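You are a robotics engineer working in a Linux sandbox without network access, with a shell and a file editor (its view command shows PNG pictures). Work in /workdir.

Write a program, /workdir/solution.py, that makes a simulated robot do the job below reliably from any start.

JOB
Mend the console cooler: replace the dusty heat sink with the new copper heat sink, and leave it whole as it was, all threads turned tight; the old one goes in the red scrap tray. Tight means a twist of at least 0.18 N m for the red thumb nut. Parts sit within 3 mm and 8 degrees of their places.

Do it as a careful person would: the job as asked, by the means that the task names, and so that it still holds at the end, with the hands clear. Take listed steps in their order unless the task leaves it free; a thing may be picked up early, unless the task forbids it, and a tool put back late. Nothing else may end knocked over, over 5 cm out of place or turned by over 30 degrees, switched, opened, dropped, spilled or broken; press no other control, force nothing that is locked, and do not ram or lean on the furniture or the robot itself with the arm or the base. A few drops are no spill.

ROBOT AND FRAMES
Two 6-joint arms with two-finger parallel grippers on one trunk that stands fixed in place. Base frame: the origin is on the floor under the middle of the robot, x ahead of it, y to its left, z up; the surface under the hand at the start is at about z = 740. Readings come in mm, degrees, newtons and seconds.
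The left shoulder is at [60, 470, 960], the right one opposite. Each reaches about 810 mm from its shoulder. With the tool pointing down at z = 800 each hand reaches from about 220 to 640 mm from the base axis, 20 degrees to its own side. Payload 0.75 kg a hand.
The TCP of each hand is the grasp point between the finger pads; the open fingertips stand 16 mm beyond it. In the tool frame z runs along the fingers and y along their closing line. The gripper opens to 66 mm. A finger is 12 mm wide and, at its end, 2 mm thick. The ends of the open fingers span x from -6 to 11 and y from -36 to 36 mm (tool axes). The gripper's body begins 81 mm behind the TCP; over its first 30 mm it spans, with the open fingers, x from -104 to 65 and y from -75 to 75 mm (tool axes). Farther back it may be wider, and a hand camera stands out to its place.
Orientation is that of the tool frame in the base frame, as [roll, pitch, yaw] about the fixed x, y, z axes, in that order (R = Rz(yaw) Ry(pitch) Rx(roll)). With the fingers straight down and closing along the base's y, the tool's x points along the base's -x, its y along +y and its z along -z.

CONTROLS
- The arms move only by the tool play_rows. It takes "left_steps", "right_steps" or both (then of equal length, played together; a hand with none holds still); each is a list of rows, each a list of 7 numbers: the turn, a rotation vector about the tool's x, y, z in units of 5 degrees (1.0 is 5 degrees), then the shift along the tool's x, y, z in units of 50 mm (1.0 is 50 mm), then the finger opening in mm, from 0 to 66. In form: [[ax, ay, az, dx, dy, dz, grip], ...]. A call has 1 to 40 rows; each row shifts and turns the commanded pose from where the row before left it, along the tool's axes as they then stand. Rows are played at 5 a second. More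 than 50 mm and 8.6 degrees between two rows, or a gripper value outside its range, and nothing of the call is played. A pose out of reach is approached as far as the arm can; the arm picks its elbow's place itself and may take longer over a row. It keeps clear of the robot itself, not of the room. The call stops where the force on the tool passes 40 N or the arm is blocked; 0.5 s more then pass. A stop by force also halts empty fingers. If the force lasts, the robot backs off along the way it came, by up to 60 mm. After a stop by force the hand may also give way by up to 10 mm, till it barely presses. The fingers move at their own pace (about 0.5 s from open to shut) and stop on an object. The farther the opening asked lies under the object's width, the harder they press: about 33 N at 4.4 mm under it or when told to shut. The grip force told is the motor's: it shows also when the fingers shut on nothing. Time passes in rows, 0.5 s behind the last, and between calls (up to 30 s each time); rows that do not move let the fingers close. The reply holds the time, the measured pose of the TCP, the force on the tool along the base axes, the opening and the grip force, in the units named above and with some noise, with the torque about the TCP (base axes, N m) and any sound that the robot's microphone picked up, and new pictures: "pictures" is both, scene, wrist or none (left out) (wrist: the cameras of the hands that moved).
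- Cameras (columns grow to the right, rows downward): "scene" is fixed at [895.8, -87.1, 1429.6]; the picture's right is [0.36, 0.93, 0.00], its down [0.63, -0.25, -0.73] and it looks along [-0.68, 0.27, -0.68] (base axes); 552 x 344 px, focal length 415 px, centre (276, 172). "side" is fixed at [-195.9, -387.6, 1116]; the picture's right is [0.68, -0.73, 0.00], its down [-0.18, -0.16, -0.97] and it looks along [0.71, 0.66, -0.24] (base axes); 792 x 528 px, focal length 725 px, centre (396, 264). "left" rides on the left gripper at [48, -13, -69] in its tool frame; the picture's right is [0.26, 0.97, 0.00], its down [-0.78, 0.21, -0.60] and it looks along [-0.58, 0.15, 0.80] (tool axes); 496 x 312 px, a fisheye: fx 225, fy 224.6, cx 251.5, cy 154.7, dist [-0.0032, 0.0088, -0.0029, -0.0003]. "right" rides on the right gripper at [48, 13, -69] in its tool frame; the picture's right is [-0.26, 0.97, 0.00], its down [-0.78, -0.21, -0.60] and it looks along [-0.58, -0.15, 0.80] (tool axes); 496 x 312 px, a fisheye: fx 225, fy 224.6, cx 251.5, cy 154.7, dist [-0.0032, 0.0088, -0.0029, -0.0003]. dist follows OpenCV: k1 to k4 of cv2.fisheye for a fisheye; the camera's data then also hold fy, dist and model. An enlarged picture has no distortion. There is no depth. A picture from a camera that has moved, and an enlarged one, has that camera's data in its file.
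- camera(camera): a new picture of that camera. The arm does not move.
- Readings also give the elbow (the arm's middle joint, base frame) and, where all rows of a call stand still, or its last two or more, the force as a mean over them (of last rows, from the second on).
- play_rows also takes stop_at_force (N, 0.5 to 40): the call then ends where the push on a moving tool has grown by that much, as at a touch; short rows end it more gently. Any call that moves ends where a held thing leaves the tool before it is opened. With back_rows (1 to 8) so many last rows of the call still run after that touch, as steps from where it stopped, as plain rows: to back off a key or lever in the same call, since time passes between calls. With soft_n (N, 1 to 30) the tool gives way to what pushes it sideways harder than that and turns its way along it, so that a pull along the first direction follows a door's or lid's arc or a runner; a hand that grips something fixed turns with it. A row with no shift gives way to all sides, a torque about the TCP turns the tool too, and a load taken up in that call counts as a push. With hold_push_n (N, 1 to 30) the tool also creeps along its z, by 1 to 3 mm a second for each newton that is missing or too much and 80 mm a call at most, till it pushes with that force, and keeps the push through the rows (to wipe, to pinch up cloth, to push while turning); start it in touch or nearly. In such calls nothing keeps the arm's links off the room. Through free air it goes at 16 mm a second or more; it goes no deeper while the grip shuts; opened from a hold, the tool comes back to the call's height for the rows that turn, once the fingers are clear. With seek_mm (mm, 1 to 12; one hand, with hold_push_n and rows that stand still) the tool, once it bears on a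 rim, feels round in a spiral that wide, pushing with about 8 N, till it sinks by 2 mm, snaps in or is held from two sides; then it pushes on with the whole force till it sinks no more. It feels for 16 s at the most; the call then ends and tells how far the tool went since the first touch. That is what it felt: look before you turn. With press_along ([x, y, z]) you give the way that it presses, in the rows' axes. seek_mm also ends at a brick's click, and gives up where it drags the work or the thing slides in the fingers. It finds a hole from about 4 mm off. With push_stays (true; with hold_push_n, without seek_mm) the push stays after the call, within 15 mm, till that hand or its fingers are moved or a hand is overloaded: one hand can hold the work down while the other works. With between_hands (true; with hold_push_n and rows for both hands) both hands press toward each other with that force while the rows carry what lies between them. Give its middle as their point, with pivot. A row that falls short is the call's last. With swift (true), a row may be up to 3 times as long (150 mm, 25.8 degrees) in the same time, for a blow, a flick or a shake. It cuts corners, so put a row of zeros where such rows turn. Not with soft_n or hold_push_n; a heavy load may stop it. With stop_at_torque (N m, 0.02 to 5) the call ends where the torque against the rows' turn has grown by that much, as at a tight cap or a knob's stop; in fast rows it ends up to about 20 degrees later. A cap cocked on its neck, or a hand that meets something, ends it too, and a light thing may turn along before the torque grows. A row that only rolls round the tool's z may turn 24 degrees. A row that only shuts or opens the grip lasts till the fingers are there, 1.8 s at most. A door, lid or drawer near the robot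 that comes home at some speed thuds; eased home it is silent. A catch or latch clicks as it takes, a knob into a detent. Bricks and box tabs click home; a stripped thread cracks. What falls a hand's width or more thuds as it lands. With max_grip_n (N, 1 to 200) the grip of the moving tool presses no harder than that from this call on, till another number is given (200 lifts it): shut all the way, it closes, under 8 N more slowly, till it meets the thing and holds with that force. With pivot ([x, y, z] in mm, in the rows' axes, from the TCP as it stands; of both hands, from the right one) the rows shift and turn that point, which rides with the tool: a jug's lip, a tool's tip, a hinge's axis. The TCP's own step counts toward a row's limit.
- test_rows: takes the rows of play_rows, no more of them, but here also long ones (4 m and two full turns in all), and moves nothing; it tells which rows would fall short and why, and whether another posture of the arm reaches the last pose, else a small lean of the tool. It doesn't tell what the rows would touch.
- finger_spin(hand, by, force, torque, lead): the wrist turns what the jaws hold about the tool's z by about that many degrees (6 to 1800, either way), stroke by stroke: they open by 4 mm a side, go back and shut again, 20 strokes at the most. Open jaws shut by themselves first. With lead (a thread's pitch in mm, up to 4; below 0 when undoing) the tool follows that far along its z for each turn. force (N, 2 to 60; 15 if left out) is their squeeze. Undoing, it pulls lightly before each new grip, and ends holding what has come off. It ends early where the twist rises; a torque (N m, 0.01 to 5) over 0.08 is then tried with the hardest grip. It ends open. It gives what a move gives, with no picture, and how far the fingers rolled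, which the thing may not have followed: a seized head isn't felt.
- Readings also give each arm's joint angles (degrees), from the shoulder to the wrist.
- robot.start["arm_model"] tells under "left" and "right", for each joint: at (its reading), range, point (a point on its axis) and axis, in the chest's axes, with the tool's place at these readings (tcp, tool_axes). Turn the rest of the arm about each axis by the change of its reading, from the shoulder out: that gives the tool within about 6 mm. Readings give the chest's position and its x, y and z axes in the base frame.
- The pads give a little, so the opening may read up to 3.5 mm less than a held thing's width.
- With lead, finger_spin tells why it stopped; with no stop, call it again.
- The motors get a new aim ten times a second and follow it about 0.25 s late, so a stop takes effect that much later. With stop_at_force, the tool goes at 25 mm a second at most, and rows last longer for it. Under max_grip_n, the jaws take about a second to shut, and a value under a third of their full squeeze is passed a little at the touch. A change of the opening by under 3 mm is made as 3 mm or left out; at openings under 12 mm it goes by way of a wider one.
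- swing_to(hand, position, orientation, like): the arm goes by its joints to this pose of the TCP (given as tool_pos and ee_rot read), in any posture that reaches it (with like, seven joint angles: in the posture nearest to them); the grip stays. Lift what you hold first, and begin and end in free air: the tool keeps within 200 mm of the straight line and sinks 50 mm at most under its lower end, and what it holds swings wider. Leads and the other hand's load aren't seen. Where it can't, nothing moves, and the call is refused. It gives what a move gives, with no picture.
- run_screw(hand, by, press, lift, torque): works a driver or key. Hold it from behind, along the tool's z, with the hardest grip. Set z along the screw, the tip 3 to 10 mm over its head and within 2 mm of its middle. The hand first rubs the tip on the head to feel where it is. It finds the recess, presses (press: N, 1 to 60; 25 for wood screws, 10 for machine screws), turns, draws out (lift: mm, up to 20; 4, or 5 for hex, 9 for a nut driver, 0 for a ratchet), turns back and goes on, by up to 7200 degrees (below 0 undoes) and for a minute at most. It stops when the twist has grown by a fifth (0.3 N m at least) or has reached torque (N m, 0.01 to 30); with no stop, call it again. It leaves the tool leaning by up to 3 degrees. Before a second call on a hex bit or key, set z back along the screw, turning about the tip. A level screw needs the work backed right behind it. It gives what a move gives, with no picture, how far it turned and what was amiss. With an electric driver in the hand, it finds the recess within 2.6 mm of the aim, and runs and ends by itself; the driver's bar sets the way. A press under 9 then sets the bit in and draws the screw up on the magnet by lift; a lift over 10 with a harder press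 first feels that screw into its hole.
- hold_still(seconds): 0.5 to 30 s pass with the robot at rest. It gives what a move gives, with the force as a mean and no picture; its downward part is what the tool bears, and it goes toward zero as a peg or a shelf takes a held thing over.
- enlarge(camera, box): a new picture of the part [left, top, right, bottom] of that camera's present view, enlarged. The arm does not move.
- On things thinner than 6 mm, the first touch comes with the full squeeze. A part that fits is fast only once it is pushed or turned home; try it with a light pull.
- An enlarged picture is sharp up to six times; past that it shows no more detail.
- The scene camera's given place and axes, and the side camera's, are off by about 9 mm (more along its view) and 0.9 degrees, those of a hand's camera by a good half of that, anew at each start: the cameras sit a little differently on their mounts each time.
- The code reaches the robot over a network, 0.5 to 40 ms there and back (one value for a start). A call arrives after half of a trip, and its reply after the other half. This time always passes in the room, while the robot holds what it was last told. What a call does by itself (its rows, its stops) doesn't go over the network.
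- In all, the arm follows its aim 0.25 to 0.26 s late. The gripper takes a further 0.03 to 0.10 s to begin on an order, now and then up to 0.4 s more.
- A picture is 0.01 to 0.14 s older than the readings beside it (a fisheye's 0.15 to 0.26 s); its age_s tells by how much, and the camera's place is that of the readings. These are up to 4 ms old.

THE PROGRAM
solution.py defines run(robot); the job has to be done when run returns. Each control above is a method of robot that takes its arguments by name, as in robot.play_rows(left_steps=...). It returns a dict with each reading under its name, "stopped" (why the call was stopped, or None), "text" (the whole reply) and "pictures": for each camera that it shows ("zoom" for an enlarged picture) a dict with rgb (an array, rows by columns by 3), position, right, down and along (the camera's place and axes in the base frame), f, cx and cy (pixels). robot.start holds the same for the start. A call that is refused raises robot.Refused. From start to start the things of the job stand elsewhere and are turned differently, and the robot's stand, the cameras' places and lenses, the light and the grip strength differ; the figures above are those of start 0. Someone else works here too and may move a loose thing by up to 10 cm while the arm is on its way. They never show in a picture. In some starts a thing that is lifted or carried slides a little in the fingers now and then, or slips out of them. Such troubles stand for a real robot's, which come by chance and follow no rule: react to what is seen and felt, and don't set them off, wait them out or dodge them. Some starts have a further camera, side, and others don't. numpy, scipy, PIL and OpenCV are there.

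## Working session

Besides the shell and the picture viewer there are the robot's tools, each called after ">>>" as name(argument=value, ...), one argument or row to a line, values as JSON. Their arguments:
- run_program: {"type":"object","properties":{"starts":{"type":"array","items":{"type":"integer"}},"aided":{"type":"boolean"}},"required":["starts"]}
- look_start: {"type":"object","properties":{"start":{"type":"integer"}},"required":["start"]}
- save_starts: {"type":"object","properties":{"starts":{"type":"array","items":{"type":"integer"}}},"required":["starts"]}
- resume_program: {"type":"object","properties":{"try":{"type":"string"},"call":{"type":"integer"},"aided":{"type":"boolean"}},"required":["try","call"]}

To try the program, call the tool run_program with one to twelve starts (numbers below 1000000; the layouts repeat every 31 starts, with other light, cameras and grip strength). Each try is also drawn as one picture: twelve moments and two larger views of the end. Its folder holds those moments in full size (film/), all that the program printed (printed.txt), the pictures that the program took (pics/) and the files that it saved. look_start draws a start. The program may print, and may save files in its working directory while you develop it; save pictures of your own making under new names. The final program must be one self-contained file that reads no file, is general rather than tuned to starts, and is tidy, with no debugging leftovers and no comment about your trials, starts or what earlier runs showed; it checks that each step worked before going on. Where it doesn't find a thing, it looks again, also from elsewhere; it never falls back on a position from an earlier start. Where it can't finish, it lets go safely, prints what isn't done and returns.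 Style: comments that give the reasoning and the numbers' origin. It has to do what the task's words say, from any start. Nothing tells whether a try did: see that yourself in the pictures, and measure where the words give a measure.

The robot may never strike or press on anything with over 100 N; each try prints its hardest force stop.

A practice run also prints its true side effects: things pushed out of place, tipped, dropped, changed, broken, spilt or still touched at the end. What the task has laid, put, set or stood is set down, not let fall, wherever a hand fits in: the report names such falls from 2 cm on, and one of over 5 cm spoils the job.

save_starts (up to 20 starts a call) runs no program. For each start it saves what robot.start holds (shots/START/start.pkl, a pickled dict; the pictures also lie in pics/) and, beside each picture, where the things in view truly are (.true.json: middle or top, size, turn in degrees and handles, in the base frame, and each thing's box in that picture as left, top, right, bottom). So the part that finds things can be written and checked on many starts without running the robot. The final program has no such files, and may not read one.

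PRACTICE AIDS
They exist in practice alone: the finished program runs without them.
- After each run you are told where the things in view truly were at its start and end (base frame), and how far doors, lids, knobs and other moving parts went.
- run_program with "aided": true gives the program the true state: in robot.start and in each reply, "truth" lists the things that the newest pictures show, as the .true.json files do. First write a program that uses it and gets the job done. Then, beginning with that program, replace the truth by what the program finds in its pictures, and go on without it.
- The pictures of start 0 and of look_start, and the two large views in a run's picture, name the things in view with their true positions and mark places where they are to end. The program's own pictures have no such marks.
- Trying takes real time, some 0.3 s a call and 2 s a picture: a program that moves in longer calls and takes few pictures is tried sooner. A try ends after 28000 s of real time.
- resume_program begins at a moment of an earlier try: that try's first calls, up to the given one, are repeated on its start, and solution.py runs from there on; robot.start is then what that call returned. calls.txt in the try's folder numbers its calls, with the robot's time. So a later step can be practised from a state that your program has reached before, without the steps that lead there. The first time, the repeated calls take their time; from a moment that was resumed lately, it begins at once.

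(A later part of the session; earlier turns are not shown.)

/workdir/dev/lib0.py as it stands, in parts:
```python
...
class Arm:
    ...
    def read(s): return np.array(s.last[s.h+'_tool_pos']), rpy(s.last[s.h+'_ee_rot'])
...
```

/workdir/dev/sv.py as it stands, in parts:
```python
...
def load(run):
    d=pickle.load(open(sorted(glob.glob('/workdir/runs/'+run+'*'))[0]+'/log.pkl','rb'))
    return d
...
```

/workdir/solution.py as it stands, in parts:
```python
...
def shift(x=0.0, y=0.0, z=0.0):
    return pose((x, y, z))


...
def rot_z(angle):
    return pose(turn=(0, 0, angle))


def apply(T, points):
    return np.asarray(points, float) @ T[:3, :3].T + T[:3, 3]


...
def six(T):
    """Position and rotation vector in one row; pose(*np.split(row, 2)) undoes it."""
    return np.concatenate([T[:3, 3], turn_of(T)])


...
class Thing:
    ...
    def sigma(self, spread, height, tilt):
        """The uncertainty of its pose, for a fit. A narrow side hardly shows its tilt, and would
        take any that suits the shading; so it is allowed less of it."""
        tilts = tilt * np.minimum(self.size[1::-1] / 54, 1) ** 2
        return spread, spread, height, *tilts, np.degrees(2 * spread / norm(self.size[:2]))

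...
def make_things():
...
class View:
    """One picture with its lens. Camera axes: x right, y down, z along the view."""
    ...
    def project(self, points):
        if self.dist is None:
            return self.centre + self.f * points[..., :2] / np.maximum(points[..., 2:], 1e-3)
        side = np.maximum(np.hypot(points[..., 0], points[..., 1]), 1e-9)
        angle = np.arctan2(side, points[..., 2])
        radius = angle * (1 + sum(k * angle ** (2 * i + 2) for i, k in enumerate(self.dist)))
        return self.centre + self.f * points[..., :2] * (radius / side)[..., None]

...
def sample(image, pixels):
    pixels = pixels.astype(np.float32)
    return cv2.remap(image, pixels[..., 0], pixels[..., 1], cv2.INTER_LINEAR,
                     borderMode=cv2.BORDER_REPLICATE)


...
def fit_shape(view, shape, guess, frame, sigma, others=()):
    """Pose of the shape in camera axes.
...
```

View /workdir/runs/062_start549/film.png

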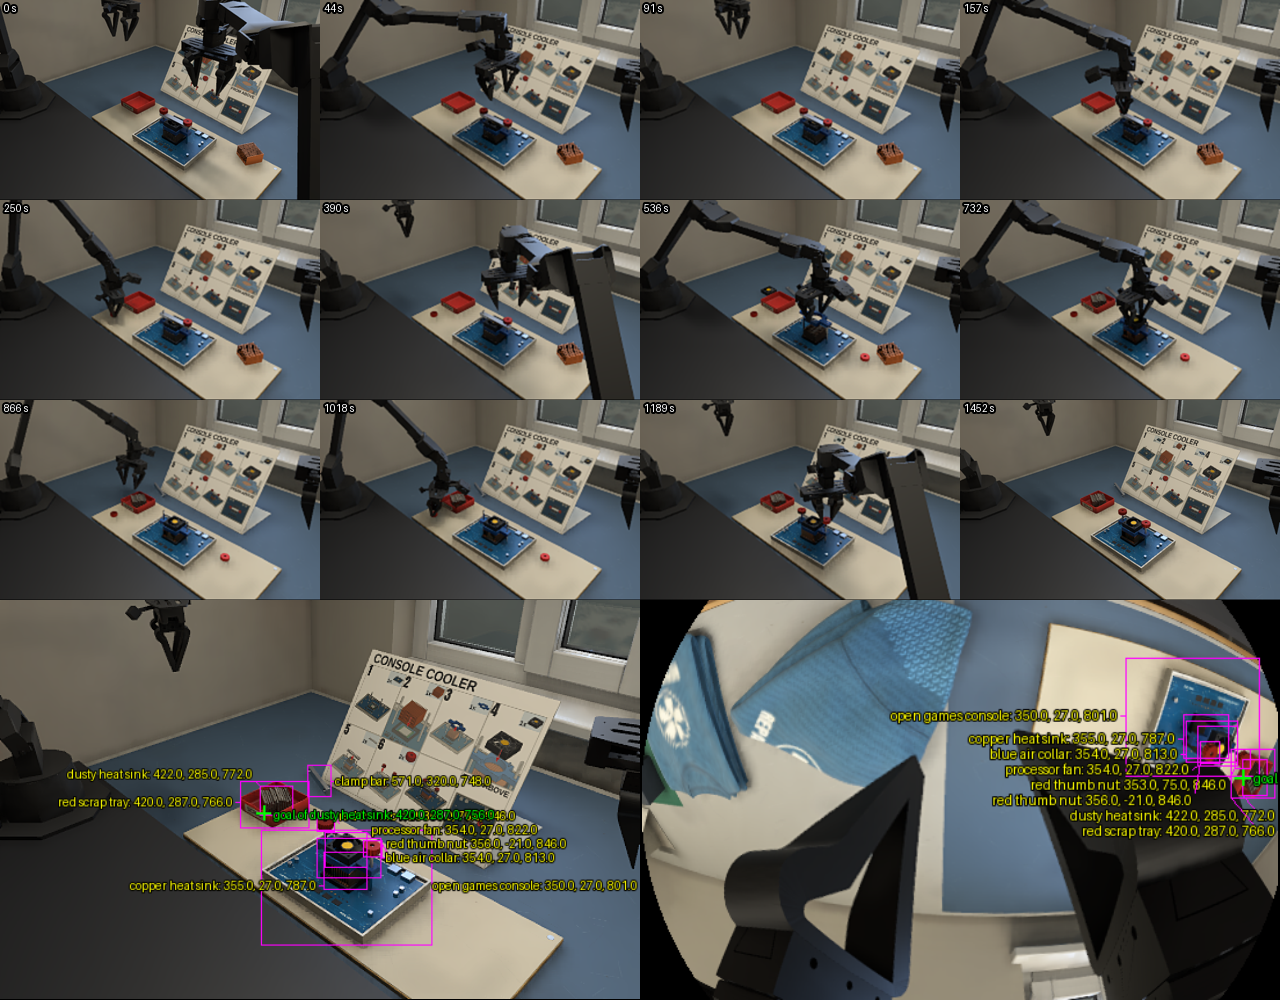

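```bash
cd /workdir/runs; ls 062_start549/pics | grep png | awk -F_ '$1>600 && $1<790' | tr '\n' ' '; python3 - <<'E'
import glob
from PIL import Image, ImageDraw
fs=[f for f in sorted(glob.glob('062_start549/pics/*.png')) if 640<=int(f.split('/')[-1].split('_')[0])<=758]
cols,size=7,250
M=Image.new('RGB',(cols*size,((len(fs)+cols-1)//cols)*size))
for i,f in enumerate(fs):
    im=Image.open(f).convert('RGB'); s=size/max(im.size); im=im.resize((int(im.width*s),int(im.height*s)),Image.LANCZOS)
    ImageDraw.Draw(im).text((3,3),f.split('/')[-1],fill=(255,255,0)); M.paste(im,((i%cols)*size,(i//cols)*size))
M.save('/tmp/m.png')
E
cd /workdir/dev; cat p3_models.py | sed -n 60,244p
```

```text
614_left.png 616_zoom.png 620_zoom.png 624_zoom.png 628_left.png 630_zoom.png 632_zoom.png 634_zoom.png 637_zoom.png 639_zoom.png 641_zoom.png 644_scene.png 648_left.png 650_zoom.png 652_zoom.png 654_zoom.png 656_zoom.png 658_zoom.png 660_zoom.png 664_left.png 666_zoom.png 671_zoom.png 677_left.png 679_zoom.png 683_zoom.png 693_left.png 695_zoom.png 698_zoom.png 700_zoom.png 702_zoom.png 705_scene.png 709_left.png 711_zoom.png 713_zoom.png 715_zoom.png 719_zoom.png 723_zoom.png 727_left.png 729_zoom.png 731_zoom.png 736_zoom.png 742_zoom.png 746_left.png 748_zoom.png 750_zoom.png 752_zoom.png 754_zoom.png 758_zoom.png 764_zoom.png 768_zoom.png 771_zoom.png 788_zoom.png         s.circle(side * STUD_X, 0, 12, 3.7)
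        s.post(side * 20.1, side * 20.1, 1.95, 12, 17.5)        # pins that hold the fan
    return s


def fan_shape():
    s = Shape(1.5)
    s.prism(square(50), 0, 15)
    s.block(square(50), 0, 14.2)
    for x, y in square(40.2):
        s.circle(x, y, 15, 2.5)
    s.circle(0, 0, 15, 23.8)
    s.circle(0, 0, 14.5, 8.55)                      # the sticker on the hub
    return s


def bar_shape():
    """Its rounded long edges show 15.5 or 16 mm apart, as the light falls. So the ends and the
    holes get more points: they, not the width, are to tell the distance."""
    s = Shape(4.0)
    s.box(rect(0, 0, 117, 15.7), 0, 9)
    s.spacing = 0.5
    for side in (1, -1):
        s.line((side * 58.5, -7, 9), (side * 58.5, 7, 9))
        s.circle(side * STUD_X, 0, 9, 3.8)
    return s


def bar_on_side_shape():
    """The bar on its narrow side, as it may land after a fall."""
    s = Shape(4.0)
    s.box(rect(0, 0, 117, 9), 0, 15.7)
    s.spacing = 0.5
    for side, y in square(2) * (1, 4.5):
        s.line((side * 58.5, 0, 15.7), (side * 58.5, 0.9 * y, 15.7))
        hole = np.insert(ngon(side * STUD_X, 7.85, 3.8, 16), 1, y, axis=1)
        for a, b in zip(hole, np.roll(hole, 1, axis=0)):
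            s.line(a, b)
    return s


def nut_shape():
    """Its ridges stand only 0.3 mm off the mean circle, so it is taken as round."""
    s = Shape(0.7)
    for z, radius in ((15, 12.8), (4.5, 13.6), (15, 3.55)):
        s.circle(0, 0, z, radius)
    s.block(ngon(0, 0, 12.7, 24), 5, 15)
    return s


def boss_shape():
    """The ring of the boss under a nut, which shows when it lies on its head. The nut's shape then
    fits 2 mm low, so the ring is put that much higher."""
    s = Shape(0.7)
    s.circle(0, 0, 17, 7.9)
    return s


def tray_shape():
    s = Shape(3.0)
    for k in range(4):                              # the corners are round, so they are left out
        for half, z in ((49.7, 26.5), (49.0, 0)):
            s.line(*apply(rot_z(90 * k), [(half, -40, z), (half, 40, z)]))
    s.block(square(97), 0, 4)
    s.walls(square(97), square(94), 26.3)
    return s


def board_shape():
    s = Shape(8.0)
    s.outline(rect(0, 0, 620, 240), 12)
    s.block(rect(0, 0, 620, 240), 0, 11.8)
    return s


def fingers_shape(opening):
    """The two fingers in the tool's frame, with the outline that the hand's camera sees."""
    s = Shape(1.0)
    for side in (1, -1):
        def at(x, outward, z):
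            return x, side * (opening / 2 + outward), z

        s.line(at(-2.1, 0, 16), at(-19.8, 4.9, -34))
        s.line(at(-2.1, 0, 16), at(7.8, 0, 16))
        s.line(at(7.8, 2.0, 16), at(13.8, 15.0, -14))
        s.solid([at(-2.1, 0, 16), at(7.8, 0, 16), at(7.8, 2.0, 16), at(-2.1, 2.0, 16),
                 at(-19.8, 4.9, -34), at(17.8, 4.9, -34), at(17.8, 23.7, -34), at(-10, 23.7, -34)])
    return s


@functools.lru_cache
def hand_shape(opening, lens):
    """All of the hand that could touch something: fingers, the 7 mm that they sweep as they shut,
    body (as given) and camera."""
    s = fingers_shape(opening)
    for side in (1, -1):
        s.block(rect(2.85, side * (opening / 2 - 3.5), 9.9, 7), 6, 16)
    s.block(rect(-19.5, 0, 169, 150), -200, -81)
    s.block(rect(lens[0], lens[1], 44, 44), -81, lens[2] + 6)
    return s


def stand_shape(margin):
    """The robot's own stand: a slab that may overhang the table, and the arms' feet on it."""
    s = Shape(10.0)
    s.box(rect(0, 0, 384 + 2 * margin, 1200 + 2 * margin), 770 - margin, 833 + margin)
    for y in (-470, 470):
        s.box(ngon(60, y, 100 + margin), 833, 930 + margin)
    return s


def leaflet_shape(margin):
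    """The leaflet on its prop, leaning back from the middle of its foot, with a margin at its ends."""
    s, ends = Shape(10.0), (-210 - margin, 210 + margin)
    s.solid([(x, y, z) for x in ends for y, z in ((0, 0), (195, 0), (175, 265))])
    for x in ends:
        s.line((x, 0, 0), (x, 175, 265))
    s.line(*((x, 175, 265) for x in ends))
    return s


class Thing:
    """Something on the table, and what is known of its place.

    size:   of its bounding box; the fingers close along its y.
    colour: of its top, as log(red / green), log(blue / green) and log(brightness).
    period: the turn about z after which it looks the same.
    tips:   the fingertips' height over its foot: low, since a part may slide some mm in the pads.
            Though the hand be 3 mm low, they clear the part beneath, and the camera the studs.
    seat:   its place in the console.
    marks:  the points of it that have to meet their mates: holes, or corners.
    entry:  how far over the seat these first meet.
    alike:  moves after which most of its edges still match, so that a fit may lock on there.
    """

    def __init__(self, name, shape, size, colour, period, tips=0.0, seat=None, marks=(), entry=0,
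                 alike=()):
        self.name, self.shape, self.size, self.colour = name, shape, np.array(size, float), colour
        self.period, self.tips, self.seat, self.entry, self.alike = period, tips, seat, entry, alike
        self.least = 0.43 if period == 1 else 0.5   # share of its edges that a fit has to find
        self.marks = np.array([(*mark, 0.0) for mark in marks])
        self.T = None           # its pose, once it is found
        self.seated = False     # it sits in the console and moves with it
        self.spot = None        # the place kept free to lay it down
        self.askew = False      # it may lie at any height, and not flat
        self.on_head = False    # a nut that has fallen may land so,
        self.on_side = False    # and the bar so

    def sigma(self, spread, height, tilt):
        """The uncertainty of its pose, for a fit. A narrow side hardly shows its tilt, and would
        take any that suits the shading; so it is allowed less of it."""
        tilts = tilt * np.minimum(self.size[1::-1] / 54, 1) ** 2
        return spread, spread, height, *tilts, np.degrees(2 * spread / norm(self.size[:2]))

    def corners(self):
        return np.array([(*c, z) for c in rect(0, 0, *self.size[:2]) for z in (0, self.size[2])])


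class Bar(Thing):
    def lies(self, on_side):
        self.on_side, self.shape = on_side, bar_on_side_shape() if on_side else bar_shape()
        self.size[1:] = (9, 16) if on_side else (16, 9)


def make_things():
    red, holes = (1.1, -0.15, 3.9), [(-STUD_X, 0), (STUD_X, 0)]
    fins = [shift(k * FIN_PITCH) for k in (-1, 1)] + [shift(0, y) for y in (-14, -7, 7, 14)]
    sinks = [Thing(name, sink_shape(), (54, 54, 32), colour, 180, 16, shift(z=19), square(54), 5, fins)
             for name, colour in (('dusty heat sink', (0.2, -0.18, 3.7)),
                                  ('copper heat sink', (0.48, -0.33, 4.2)))]
    nuts = [Thing(name, nut_shape(), (27, 27, 15), red, 1, 4, shift(x, 0, 87), [(0, 0)], 11)
            for name, x in (('first thumb nut', -STUD_X), ('second thumb nut', STUD_X))]
    return [
        Thing('job board', board_shape(), (620, 240, 12), (0.09, -0.03, 4.9), 180),
        Thing('console', console_shape(), (216, 176, 18.2), (-0.45, 0.28, 4.2), 360,
              alike=[shift(0, -10) @ rot_z(180)]),
        Thing('scrap tray', tray_shape(), (100, 100, 26.5), red, 90),
        *sinks,
        Thing('air collar', collar_shape(), (115, 54, 12), (-0.38, 0.42, 4.4), 180,
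              5, shift(z=51), holes, 45),
        Thing('fan', fan_shape(), (50, 50, 15), (0.04, -0.07, 3.2), 90,
              5, shift(z=63), [(20, 20), (-20, -20)], 8),
        Bar('clamp bar', bar_shape(), (117, 16, 9), (0.04, -0.04, 4.8), 180,
            3.5, shift(z=78), holes, 20, [shift(-7), shift(7)]),
        *nuts]
```

View /tmp/m.png

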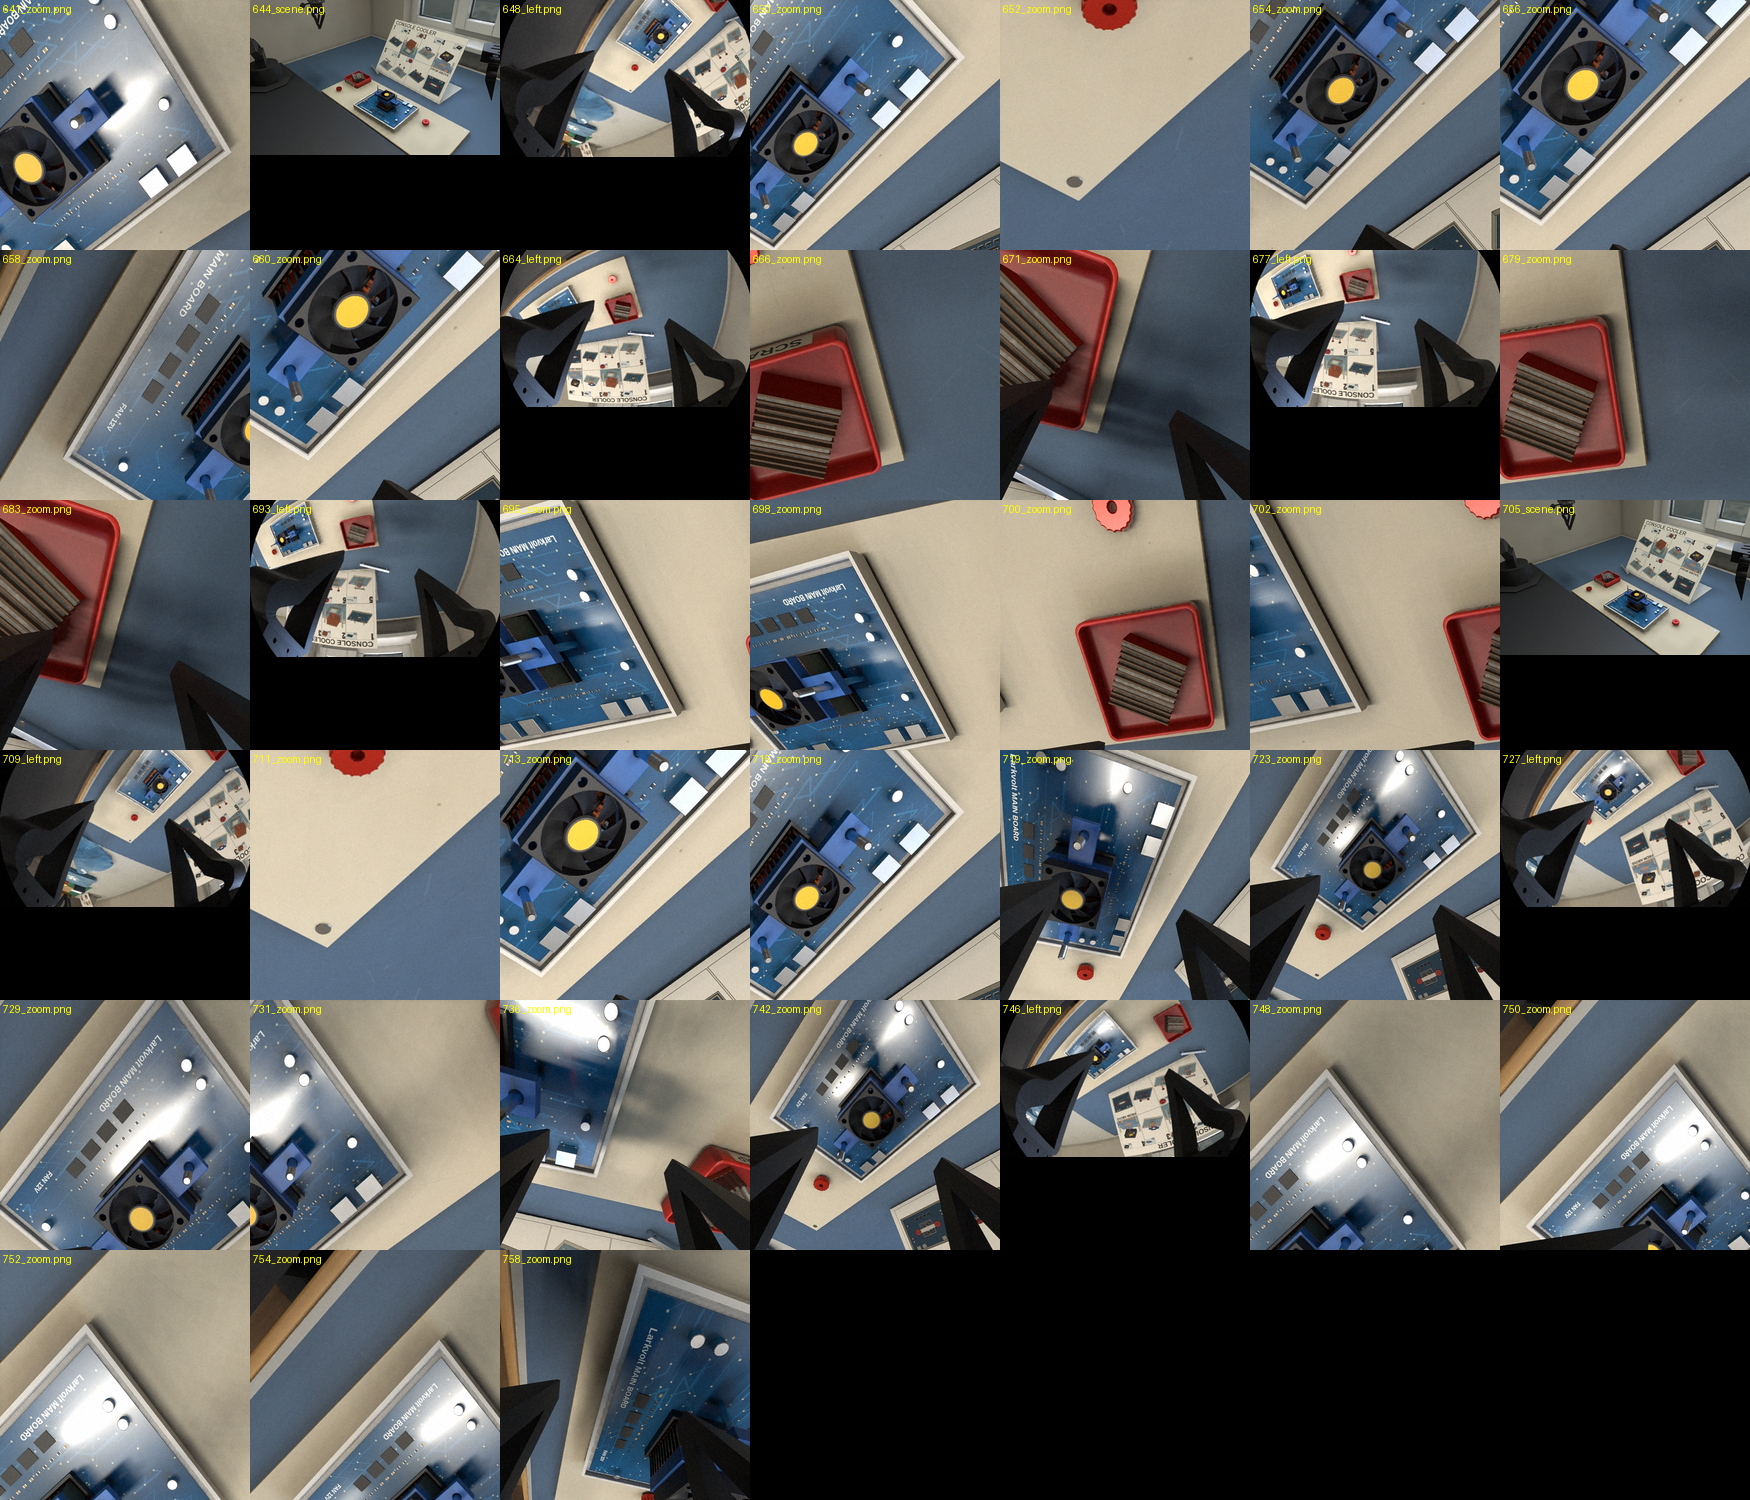

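```bash
cd /workdir/runs; ls 062_start549/pics | grep png | awk -F_ '$1>255 && $1<640 {printf "%s ",$1}'; python3 - <<'E'
import glob
from PIL import Image, ImageDraw
n=lambda f:int(f.split('/')[-1].split('_')[0])
fs=[f for f in sorted(glob.glob('062_start549/pics/*.png'),key=n) if 275<=n(f)<=350 or 585<=n(f)<=628 or 758<=n(f)<=768]
cols,size=6,280
M=Image.new('RGB',(cols*size,((len(fs)+cols-1)//cols)*size))
for i,f in enumerate(fs):
    im=Image.open(f).convert('RGB'); s=size/max(im.size); im=im.resize((int(im.width*s),int(im.height*s)),Image.LANCZOS)
    ImageDraw.Draw(im).text((3,3),f.split('/')[-1],fill=(255,255,0)); M.paste(im,((i%cols)*size,(i//cols)*size))
M.save('/tmp/m.png')
E
cd /workdir/dev; cat p4_fit.py p4b_find.py; cat ../runs/062_start549/pics/764_zoom.json; cat rp.py
```

```text
257 264 270 277 296 316 332 351 366 384 402 420 437 439 454 456 462 465 480 496 502 506 520 544 548 551 565 586 590 593 614 616 620 624 628 630 632 634 637 639 

# ---------------------------------------------------------------------------
# Pictures, and fitting a shape's edges to them
# ---------------------------------------------------------------------------

class View:
    """One picture with its lens. Camera axes: x right, y down, z along the view."""

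    def __init__(self, picture):
        self.rgb = np.asarray(picture['rgb'])[..., :3]
        self.f, self.centre = picture['f'], np.array([picture['cx'], picture['cy']]) - 0.5
        self.dist = picture.get('dist')
        self.told = np.eye(4)
        self.told[:3, :3] = Rotation.from_matrix(
            np.c_[picture['right'], picture['down'], picture['along']]).as_matrix()
        self.told[:3, 3] = picture['position']
        self.smooth = cv2.GaussianBlur(self.rgb.astype(np.float32), (0, 0), 0.6)

    def project(self, points):
        if self.dist is None:
            return self.centre + self.f * points[..., :2] / np.maximum(points[..., 2:], 1e-3)
        side = np.maximum(np.hypot(points[..., 0], points[..., 1]), 1e-9)
        angle = np.arctan2(side, points[..., 2])
        radius = angle * (1 + sum(k * angle ** (2 * i + 2) for i, k in enumerate(self.dist)))
        return self.centre + self.f * points[..., :2] * (radius / side)[..., None]

    def shows(self, points, margin=4):
        pixels = self.project(points)
        size = np.array(self.rgb.shape[1::-1])
        return (points[..., 2] > 5) & ((pixels > margin) & (pixels < size - 1 - margin)).all(-1)


def sample(image, pixels):
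    pixels = pixels.astype(np.float32)
    return cv2.remap(image, pixels[..., 0], pixels[..., 1], cv2.INTER_LINEAR,
                     borderMode=cv2.BORDER_REPLICATE)


def seen_edges(view, shape, T, others):
    """The shape's edge points and tangents that the view shows, in camera axes."""
    eye = inv(T)[:3, 3]
    points, tangents = shape.edges_from(eye)
    keep = view.shows(apply(T, points)) & ~shape.hides(eye, points, -0.15)
    points = apply(T, points)
    for other, place, grow in others:
        back = inv(place)
        keep &= ~other.hides(back[:3, 3], apply(back, points), grow)
    return points[keep], tangents[keep] @ T[:3, :3].T, keep


class Crossings:
    """The picture's edges along the normals of a shape's projected edge points."""

    STEP = 0.5      # pixels between samples of a normal

    def __init__(self, view, points, tangents, frame, reach):
        pixels = view.project(points)
        along = view.project(points + 0.05 * tangents) - pixels
        along /= np.maximum(np.linalg.norm(along, axis=1, keepdims=True), 1e-9)
        normal = along[:, ::-1] * (1, -1)
        # Pixels that each point moves along its normal per mm or degree of the frame.
        moves = [np.tile(axis, (len(points), 1)) for axis in frame[:3, :3].T]
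        moves += [np.cross(np.radians(axis), points - frame[:3, 3]) for axis in frame[:3, :3].T]
        self.slope = np.stack([((view.project(points + 0.02 * m) - pixels) * normal).sum(1) / 0.02
                               for m in moves], 1)
        self.offsets = np.arange(-reach, reach + 0.1, self.STEP)
        lines = pixels[:, None] + self.offsets[None, :, None] * normal[:, None]
        profile = sum(sample(view.smooth, lines + t * along[:, None]) for t in range(-2, 3)) / 5
        change = np.linalg.norm(ndimage.gaussian_filter1d(profile, 1.3, axis=1, order=1), axis=2)
        change /= self.STEP
        left, mid, right = change[:, :-2], change[:, 1:-1], change[:, 2:]
        peak = (mid > left) & (mid >= right)
        fine = 0.5 * (left - right) / np.minimum(left - 2 * mid + right, -1e-9)
        self.where = self.offsets[1:-1] + self.STEP * np.clip(fine, -0.5, 0.5)
        # Contrast is taken relative to the brightness, so that dark parts count as well. Grain
        # gives about 0.01 a pixel, a clear edge 0.1 and more.
        contrast = mid / (profile[:, 1:-1].mean(2) + 40)
        self.strength = np.where(peak, contrast ** 2 / (contrast ** 2 + 0.04 ** 2), 0)

    def scores(self, steps, width):
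        """How well the edges agree after each of the steps, blurred by width pixels."""
        table = self.strength.copy()
        for k in range(1, int(2.5 * width / self.STEP) + 1):
            faded = self.strength * np.exp(-0.5 * (k * self.STEP / width) ** 2)
            table[:, k:] = np.maximum(table[:, k:], faded[:, :-k])
            table[:, :-k] = np.maximum(table[:, :-k], faded[:, k:])
        table[:, 0] = table[:, -1] = 0
        column = np.rint((steps @ self.slope.T - self.offsets[1]) / self.STEP).astype(int)
        return table[np.arange(len(table)), np.clip(column, 0, table.shape[1] - 1)].sum(1)

    def nearest(self, step, width):
        """For each point its best edge near where the step takes it, and that edge's weight."""
        miss = self.where - (self.slope @ step)[:, None]
        weight = self.strength * np.exp(-0.5 * (miss / width) ** 2)
        rows, best = np.arange(len(miss)), weight.argmax(1)
        return self.where[rows, best], weight[rows, best]


class Fit:
    """A fitted pose, and the share of its seen edge points that were found."""

    def __init__(self, T, share=0.0, count=0):
        self.T, self.share, self.count = T, share, count


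def fit_shape(view, shape, guess, frame, sigma, others=()):
    """Pose of the shape in camera axes.

    The guess is taken to be off by sigma: three shifts along, and three turns about, the
    axes of frame. Others lists (shape, pose, grow) of what may stand in front. A random
    search on ever sharper edges finds the right neighbourhood, weighted least squares
    does the rest.
    """
    sigma = np.asarray(sigma, float)
    random = np.random.default_rng(0)
    total = np.zeros(6)

    def placed(step):
        return frame @ pose(step[:3], step[3:]) @ inv(frame) @ guess

    def look(reach):
        points, tangents, _ = seen_edges(view, shape, placed(total), others)
        if len(points) < 12:
            return None
        return Crossings(view, points, tangents, frame @ shift(*total[:3]), reach)

    def settle(edges, step, widths):
        for width in widths:
            where, weight = edges.nearest(step, width)
            # Neighbouring points err together, so each counts as if off by 1.5 pixels.
            weighted = edges.slope.T * weight / 1.5 ** 2
            hessian = weighted @ edges.slope + np.diag(sigma ** -2)
            step = np.linalg.solve(hessian, weighted @ where - total / sigma ** 2)
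        return step, weight

    edges = look(2)
    if edges is None:
        return Fit(guess)
    blur = float(np.median(np.linalg.norm(edges.slope * sigma, axis=1)))
    for share in (1.0, 0.4):
        edges = look(np.clip(3.5 * blur * share, 6, 70))
        if edges is None:
            return Fit(guess)
        scatter, steps = sigma * share, np.zeros((1, 6))
        width = max(0.35 * blur * share, 1.0)
        while True:
            steps = np.vstack([steps, steps[random.integers(len(steps), size=1500)]
                               + scatter * random.normal(size=(1500, 6))])
            score = edges.scores(steps, width) - (((total + steps) / sigma) ** 2).sum(1)
            steps = steps[np.argsort(-score)[:40]]
            if width <= 1.0:
                break
            width, scatter = max(0.65 * width, 1.0), 0.55 * scatter
        steps = np.array([settle(edges, s, (2.5, 1.8, 1.3, 1.0))[0] for s in steps[::4]])
        total = total + steps[np.argmax(
            edges.scores(steps, 0.9) - (((total + steps) / sigma) ** 2).sum(1))]
    for _ in range(2):
        edges = look(5)
        if edges is None:
            return Fit(guess)
        step, weight = settle(edges, np.zeros(6), (1.2, 1.0, 0.9, 0.9))
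        total = total + step
    return Fit(placed(total), float(weight.mean()), len(weight))


# ---------------------------------------------------------------------------
# Looking for a thing anywhere: the picture is laid flat and matched with the thing's top
# ---------------------------------------------------------------------------

class TopView:
    """A picture laid out on the plane z = 0 of a frame: rows along y, columns along x."""

    def __init__(self, view, frame, xs, ys, others=()):
        self.frame, self.xs, self.ys, self.mm = frame, xs, ys, xs[1] - xs[0]
        x, y = np.meshgrid(xs, ys)
        points = apply(inv(view.pose) @ frame, np.stack([x, y, 0 * x], -1))
        pixels = view.project(points)
        # The picture is smoothed to the grid's fineness, so that fine patterns don't alias.
        fine = view.f * self.mm / max(abs((inv(frame) @ view.pose)[2, 3]), 50)
        self.rgb = sample(cv2.GaussianBlur(view.smooth, (0, 0), max(0.3 * fine, 0.3)), pixels)
        self.seen = view.shows(points)
        for shape, place, grow in others:
            self.seen[self.seen] = ~shape.hides(inv(place)[:3, 3],
                                                apply(inv(place), points[self.seen]), grow)
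        dy, dx = [ndimage.gaussian_filter(self.rgb, (1, 1, 0), order=order) /
                  (self.rgb.mean(2, keepdims=True) + 40) for order in ((1, 0, 0), (0, 1, 0))]
        # An edge's direction is kept as a doubled angle, since its sense does not matter.
        field = ((dx + 1j * dy) ** 2).sum(2)
        self.edges = field / (np.abs(field) + 0.04 ** 2) * self.seen
        logs = np.log(cv2.GaussianBlur(self.rgb, (0, 0), 1.5) + 10)
        self.colour = np.stack([logs[..., 0] - logs[..., 1], logs[..., 2] - logs[..., 1],
                                logs.mean(2)], -1)

    def likeness(self, colour, spread=(0.17, 0.17, 0.8)):
        """From 0 to 1. Light and colour cast move a colour by about the spread."""
        return np.exp(-0.5 * (((self.colour - colour) / spread) ** 2).sum(2)) * self.seen

    def matches(self, thing, radius):
        """The five likeliest poses of the thing, with their scores, if its top lies in this plane
        and its middle within radius of the frame's."""
        top = np.abs(thing.shape.points[:, 2] - thing.size[2]) < 3.5
        points, tangents = thing.shape.points[top], thing.shape.tangents[top]
        inside = np.mgrid[-0.45:0.45:12j, -0.45:0.45:12j, 1:1:1j].reshape(3, -1).T * thing.size
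        half = int(norm(thing.size[:2]) / 2 / self.mm) + 3
        edges = ndimage.gaussian_filter(self.edges, 0.8).astype(np.complex64)
        pale = np.array(thing.colour) * (0.55, 0.55, 1) + (0, 0, 0.9)      # as glare shows it
        alike = np.maximum(self.likeness(thing.colour), 0.5 * self.likeness(pale))
        maps = (edges.real.copy(), edges.imag.copy(), alike.astype(np.float32))

        def gathered(image, where, weights):
            kernel = np.zeros((2 * half + 1,) * 2, np.float32)
            cells = np.rint(where[:, :2] / self.mm).astype(int) + half
            np.add.at(kernel, (cells[:, 1], cells[:, 0]), weights / len(where))
            return cv2.filter2D(image, -1, kernel, borderType=cv2.BORDER_CONSTANT)

        # Each step turns the thing's far end by about two cells.
        yaws = np.arange(0, min(thing.period, 180), min(np.degrees(2.0 / half), 6))
        best, best_yaw = np.zeros(self.seen.shape), np.zeros(self.seen.shape)
        for yaw in yaws:
            turned, along = apply(rot_z(yaw), points), apply(rot_z(yaw), tangents)
            across = -(along[:, 0] + 1j * along[:, 1]) ** 2
            agree = gathered(maps[0], turned, across.real) + gathered(maps[1], turned, across.imag)
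            score = (agree + 0.2) * (gathered(maps[2], apply(rot_z(yaw), inside), 1.0) + 0.03)
            best_yaw[score > best] = yaw
            best = np.maximum(best, score)
        best *= np.hypot(*np.meshgrid(self.xs, self.ys)) < radius
        poses = []
        for _ in range(5):
            row, column = np.unravel_index(best.argmax(), best.shape)
            poses.append((best[row, column], self.frame @ pose(
                (self.xs[column], self.ys[row], -thing.size[2]), (0, 0, best_yaw[row, column]))))
            cv2.circle(best, (int(column), int(row)), int(0.7 * min(thing.size[:2]) / self.mm) + 3, 0, -1)
        return poses
{"position": [312.1, 68.2, 1011.2], "right": [0.6725, 0.7392, 0.0357], "down": [0.5648, -0.5438, 0.6207], "along": [0.4783, -0.3973, -0.7832], "f": 356.5, "cx": 238.5, "cy": 343.6, "age_s": 0.22}"replays a run's logged replies to the present code"
from off import *
class Replay:
    class Refused(Exception): pass
    def __init__(s,run):
        s.d=load(run); s.n=0; dd=sorted(glob.glob('/workdir/runs/'+run+'*'))[0]; S=pickle.load(open(dd+'/states.pkl','rb'))
        s.start=pickle.load(open('/workdir/shots/%d/start.pkl'%int(run.split('start')[1]),'rb')); s.pics={n:k for k,(n,p) in enumerate(s.d['pics'])}
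    def __getattr__(s,name):
        def g(**k):
            l=s.d['log'][s.n]; s.n+=1; assert l['call']==name,(s.n,l['call'],name); out=dict(l['out'])
            if s.n in s.pics: out['pictures']={'zoom' if name=='enlarge' else k['camera']:pic(s.d,s.pics[s.n])}
            return out
        return g
```

View /tmp/m.png

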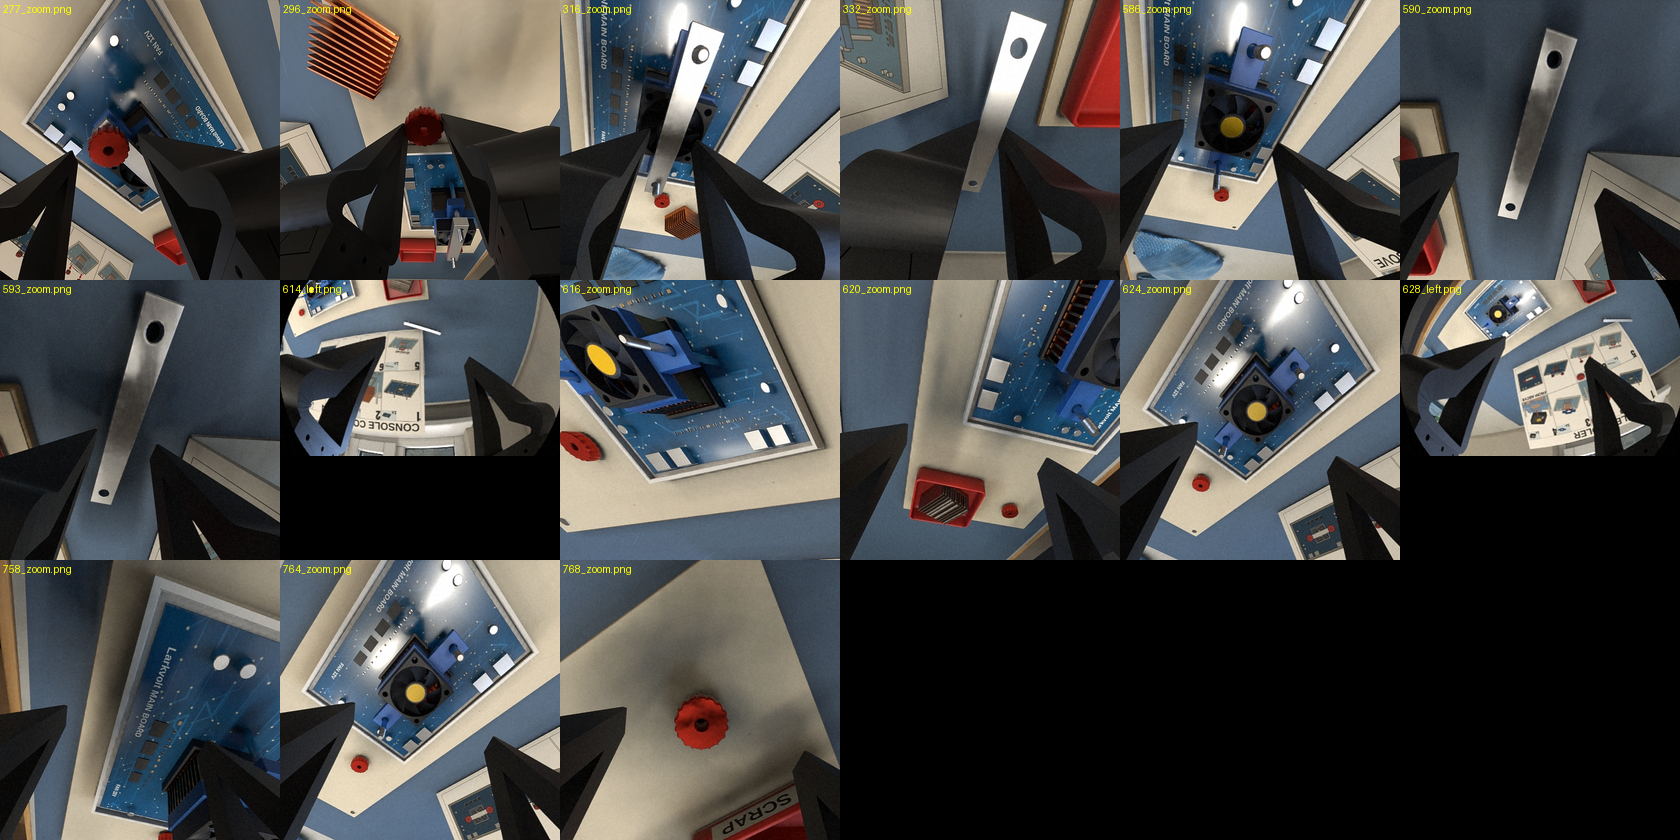

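```bash
cd /workdir/dev; cat off.py; cat > g50.py <<'E'
import json,glob,sys,pickle
exec(open('/workdir/solution.py').read())
from PIL import Image
def view(run,n):
    f=glob.glob(f'/workdir/runs/{run}/pics/{n:03d}_*.png')[0]; p=json.load(open(f[:-3]+'json')); p['rgb']=np.asarray(Image.open(f).convert('RGB')); v=View(p); v.pose=v.told; return v
TH=make_things(); con,bar=TH[1],TH[7]
def console_in(v,C):
    seen=inv(v.pose)@C
    for sp in (25,12,5,2.5):
        f=fit_shape(v,con.shape,seen,shift(0,0,70),[sp]*3+[sp/4]*3); seen=f.T
    return f
def tint(v,T,z):
    rgb=sample(v.smooth,v.project(apply(T,np.array([[(x,0,z) for x in range(-40,41,2)]],float))))[0]
    return np.log((rgb[:,2]+10)/(rgb[:,0]+10))
if __name__=='__main__':
  C=shift(350,27,752)@rot_z(-88)
  for n in (316,586,624,723,742,764):
    v=view('062_start549',n)
    f=max((console_in(v,C@rot_z(a)) for a in (0,180)),key=lambda f:f.share)
    T=f.T@bar.seat
    b=fit_shape(v,bar.shape,T,T@shift(z=9),bar.sigma(2,2,2))
    print(n,round(f.share,2),round(b.share,2),b.count,six(inv(T)@b.T).round(1),(np.abs(tint(v,b.T,9))>0.45).mean().round(2),tint(v,b.T,9)[::3].round(1))
E
python3 g50.py; cd ../runs; sed -n 165,222p 062_start514/calls.txt | cut -c1-110 | tr '\n' ';'; ls 062_start514/pics | grep png | tail -12
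```

```text
"offline replay of logged pictures"
from sv import *
for f in ('p6_arm.py','p7_eyes.py','p8_plan.py','p9_job.py'): exec(compile(open(f).read(),f,'exec'))
class R: pass
_c={}
def replay(run,k):
    if run not in _c:
        _c.clear(); dd=sorted(glob.glob('/workdir/runs/'+run+'*'))[0]; _c[run]=(load(run),pickle.load(open(dd+'/states.pkl','rb')))
    d,S=_c[run]; r=R(); r.start=pickle.load(open('/workdir/shots/0/start.pkl','rb')); W=Job(r)
    call=d['pics'][k][0]; st=[v for n,v in S.items() if n!='pics' and v[0]<=call]
    if st:
        s=st[-1][1]
        for t,v in zip(W.things,s['things']): t.T,t.seated,t.spot=v
    f=[f for f in d['fits'] if f['pic']==k]; W.arm=W.arms[1]
    view=View(pic(d,k))
    if f:
        W.arm.mount,W.arm.opening,view.pose=f[0]['mount'],f[0]['opening'],f[0]['pose']; W.arm.calibrated=bool(st)
        for x in f:
            if x['name']=='console' and st: W.place(W.console,view.pose@x['T'])
    return W,view,f
def truth_at(run,k):
    d=_c[run][0]; L=d['log']; n=d['pics'][k][0]
    for l in L[:n][::-1]:
        t=l['out'].get('truth')
        if t: return t['things'] if isinstance(t,dict) else t
def replay2(run,k):
    "any hand picture, with the state of the step's start"
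    W,view,f=replay(run,k); d,S=_c[run]; n=d['pics'][k][0]; L=d['log']; side=L[n-1]['args']['camera']
    s=[v for m,v in S.items() if m!='pics' and v[0]<=n][-1][1]; nxt=[v for m,v in S.items() if m!='pics' and v[0]>n]
    for j,(a,v) in enumerate(zip(W.arms,s['arms'])):
        if not v[5] and nxt: v=nxt[0][1]['arms'][j]
        a.zeros,a.mount,a.lag,a.aim,a.grip,a.calibrated=v
    W.leaflet=s['leaflet']; W.bare=s['bare']
    if side in('left','right'):
        W.arm=W.arms[side=='right']; W.arm.take([l for l in L[:n] if side+'_ee_rot' in l['out']][-1]['out']); view.pose=W.arm.camera
    else: view.pose=view.told
    return W,view
316 0.55 0.75 251 [ 0.  -0.  -0.3  0.   0.1 -0.7] 0.0 [-0.   0.  -0.  -0.1 -0.1 -0.1 -0.1 -0.2 -0.1 -0.1 -0.1 -0.1 -0.1 -0.1]
586 0.67 0.34 251 [ 0.5 -3.  -3.8 -0.   1.8  0. ] 0.63 [ 0.5  0.5  0.6  0.3  0.  -1.5 -1.9 -1.6  0.1  0.   0.8  1.2  1.4  0.9]
624 0.79 0.47 252 [ 2.2  2.1 -0.5  0.  -1.2 -2.1] 0.59 [ 0.7  0.5 -0.   0.  -0.7 -1.  -1.1 -0.4  0.   0.1  0.6  0.7  0.7  0.7]
723 0.79 0.46 252 [ 2.3  1.8 -1.1 -0.  -0.7 -1.9] 0.63 [ 0.7  0.6  0.   0.1 -0.7 -1.1 -1.1 -0.5 -0.  -0.   0.6  0.7  0.7  0.8]
742 0.79 0.5 252 [ 2.   0.8  0.4 -0.  -0.4 -1.9] 0.61 [ 0.7  0.7 -0.   0.1 -0.4 -1.1 -1.1 -0.5 -0.   0.   0.6  0.7  0.7  0.8]
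764 0.79 0.46 257 [ 1.7  1.4 -1.3 -0.   2.4 -0.9] 0.63 [ 0.7  0.7 -0.   0.1 -0.5 -1.1 -1.1 -0.7  0.   0.   0.5  0.7  0.7  0.8]
165 258.5 s enlarge;166 259.5 s play_rows;167 260.4 s play_rows;168 261.4 s play_rows;169 262.3 s play_rows;170 263.1 s play_rows;171 263.8 s play_rows;172 265.5 s play_rows;173 266.5 s play_rows;174 267.6 s play_rows;175 268.8 s play_rows;176 269.9 s play_rows;177 271.4 s play_rows;178 272.2 s swing_to;179 274.9 s play_rows;180 275.9 s hold_still;181 276.0 s enlarge;182 277.1 s play_rows;183 278.3 s play_rows;184 279.4 s play_rows;185 280.6 s play_rows;186 281.7 s play_rows;187 282.9 s play_rows;188 284.0 s play_rows;189 284.9 s play_rows;190 286.1 s play_rows;191 286.8 s play_rows;192 287.7 s play_rows;193 289.3 s play_rows;194 290.0 s swing_to;195 297.4 s play_rows;196 298.4 s hold_still;197 298.4 s enlarge;198 299.7 s play_rows;199 300.6 s play_rows;200 301.4 s play_rows;201 302.1 s play_rows;202 303.5 s play_rows;203 306.8 s play_rows;204 310.8 s play_rows;205 311.8 s hold_still;206 311.8 s enlarge;207 312.7 s play_rows;208 313.4 s play_rows;209 314.1 s play_rows;210 315.1 s play_rows;211 315.8 s play_rows;212 316.5 s play_rows;213 317.3 s play_rows;214 319.2 s play_rows;215 321.3 s play_rows;216 322.4 s play_rows;217 324.4 s play_rows;218 325.1 s play_rows;219 325.9 s swing_to;220 331.2 s play_rows;221 332.3 s hold_still;222 332.3 s enlarge;136_zoom.png
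144_zoom.png
156_zoom.png
165_zoom.png
172_zoom.png
179_zoom.png
189_zoom.png
195_zoom.png
213_zoom.png
230_zoom.png
239_zoom.png
257_zoom.png
```

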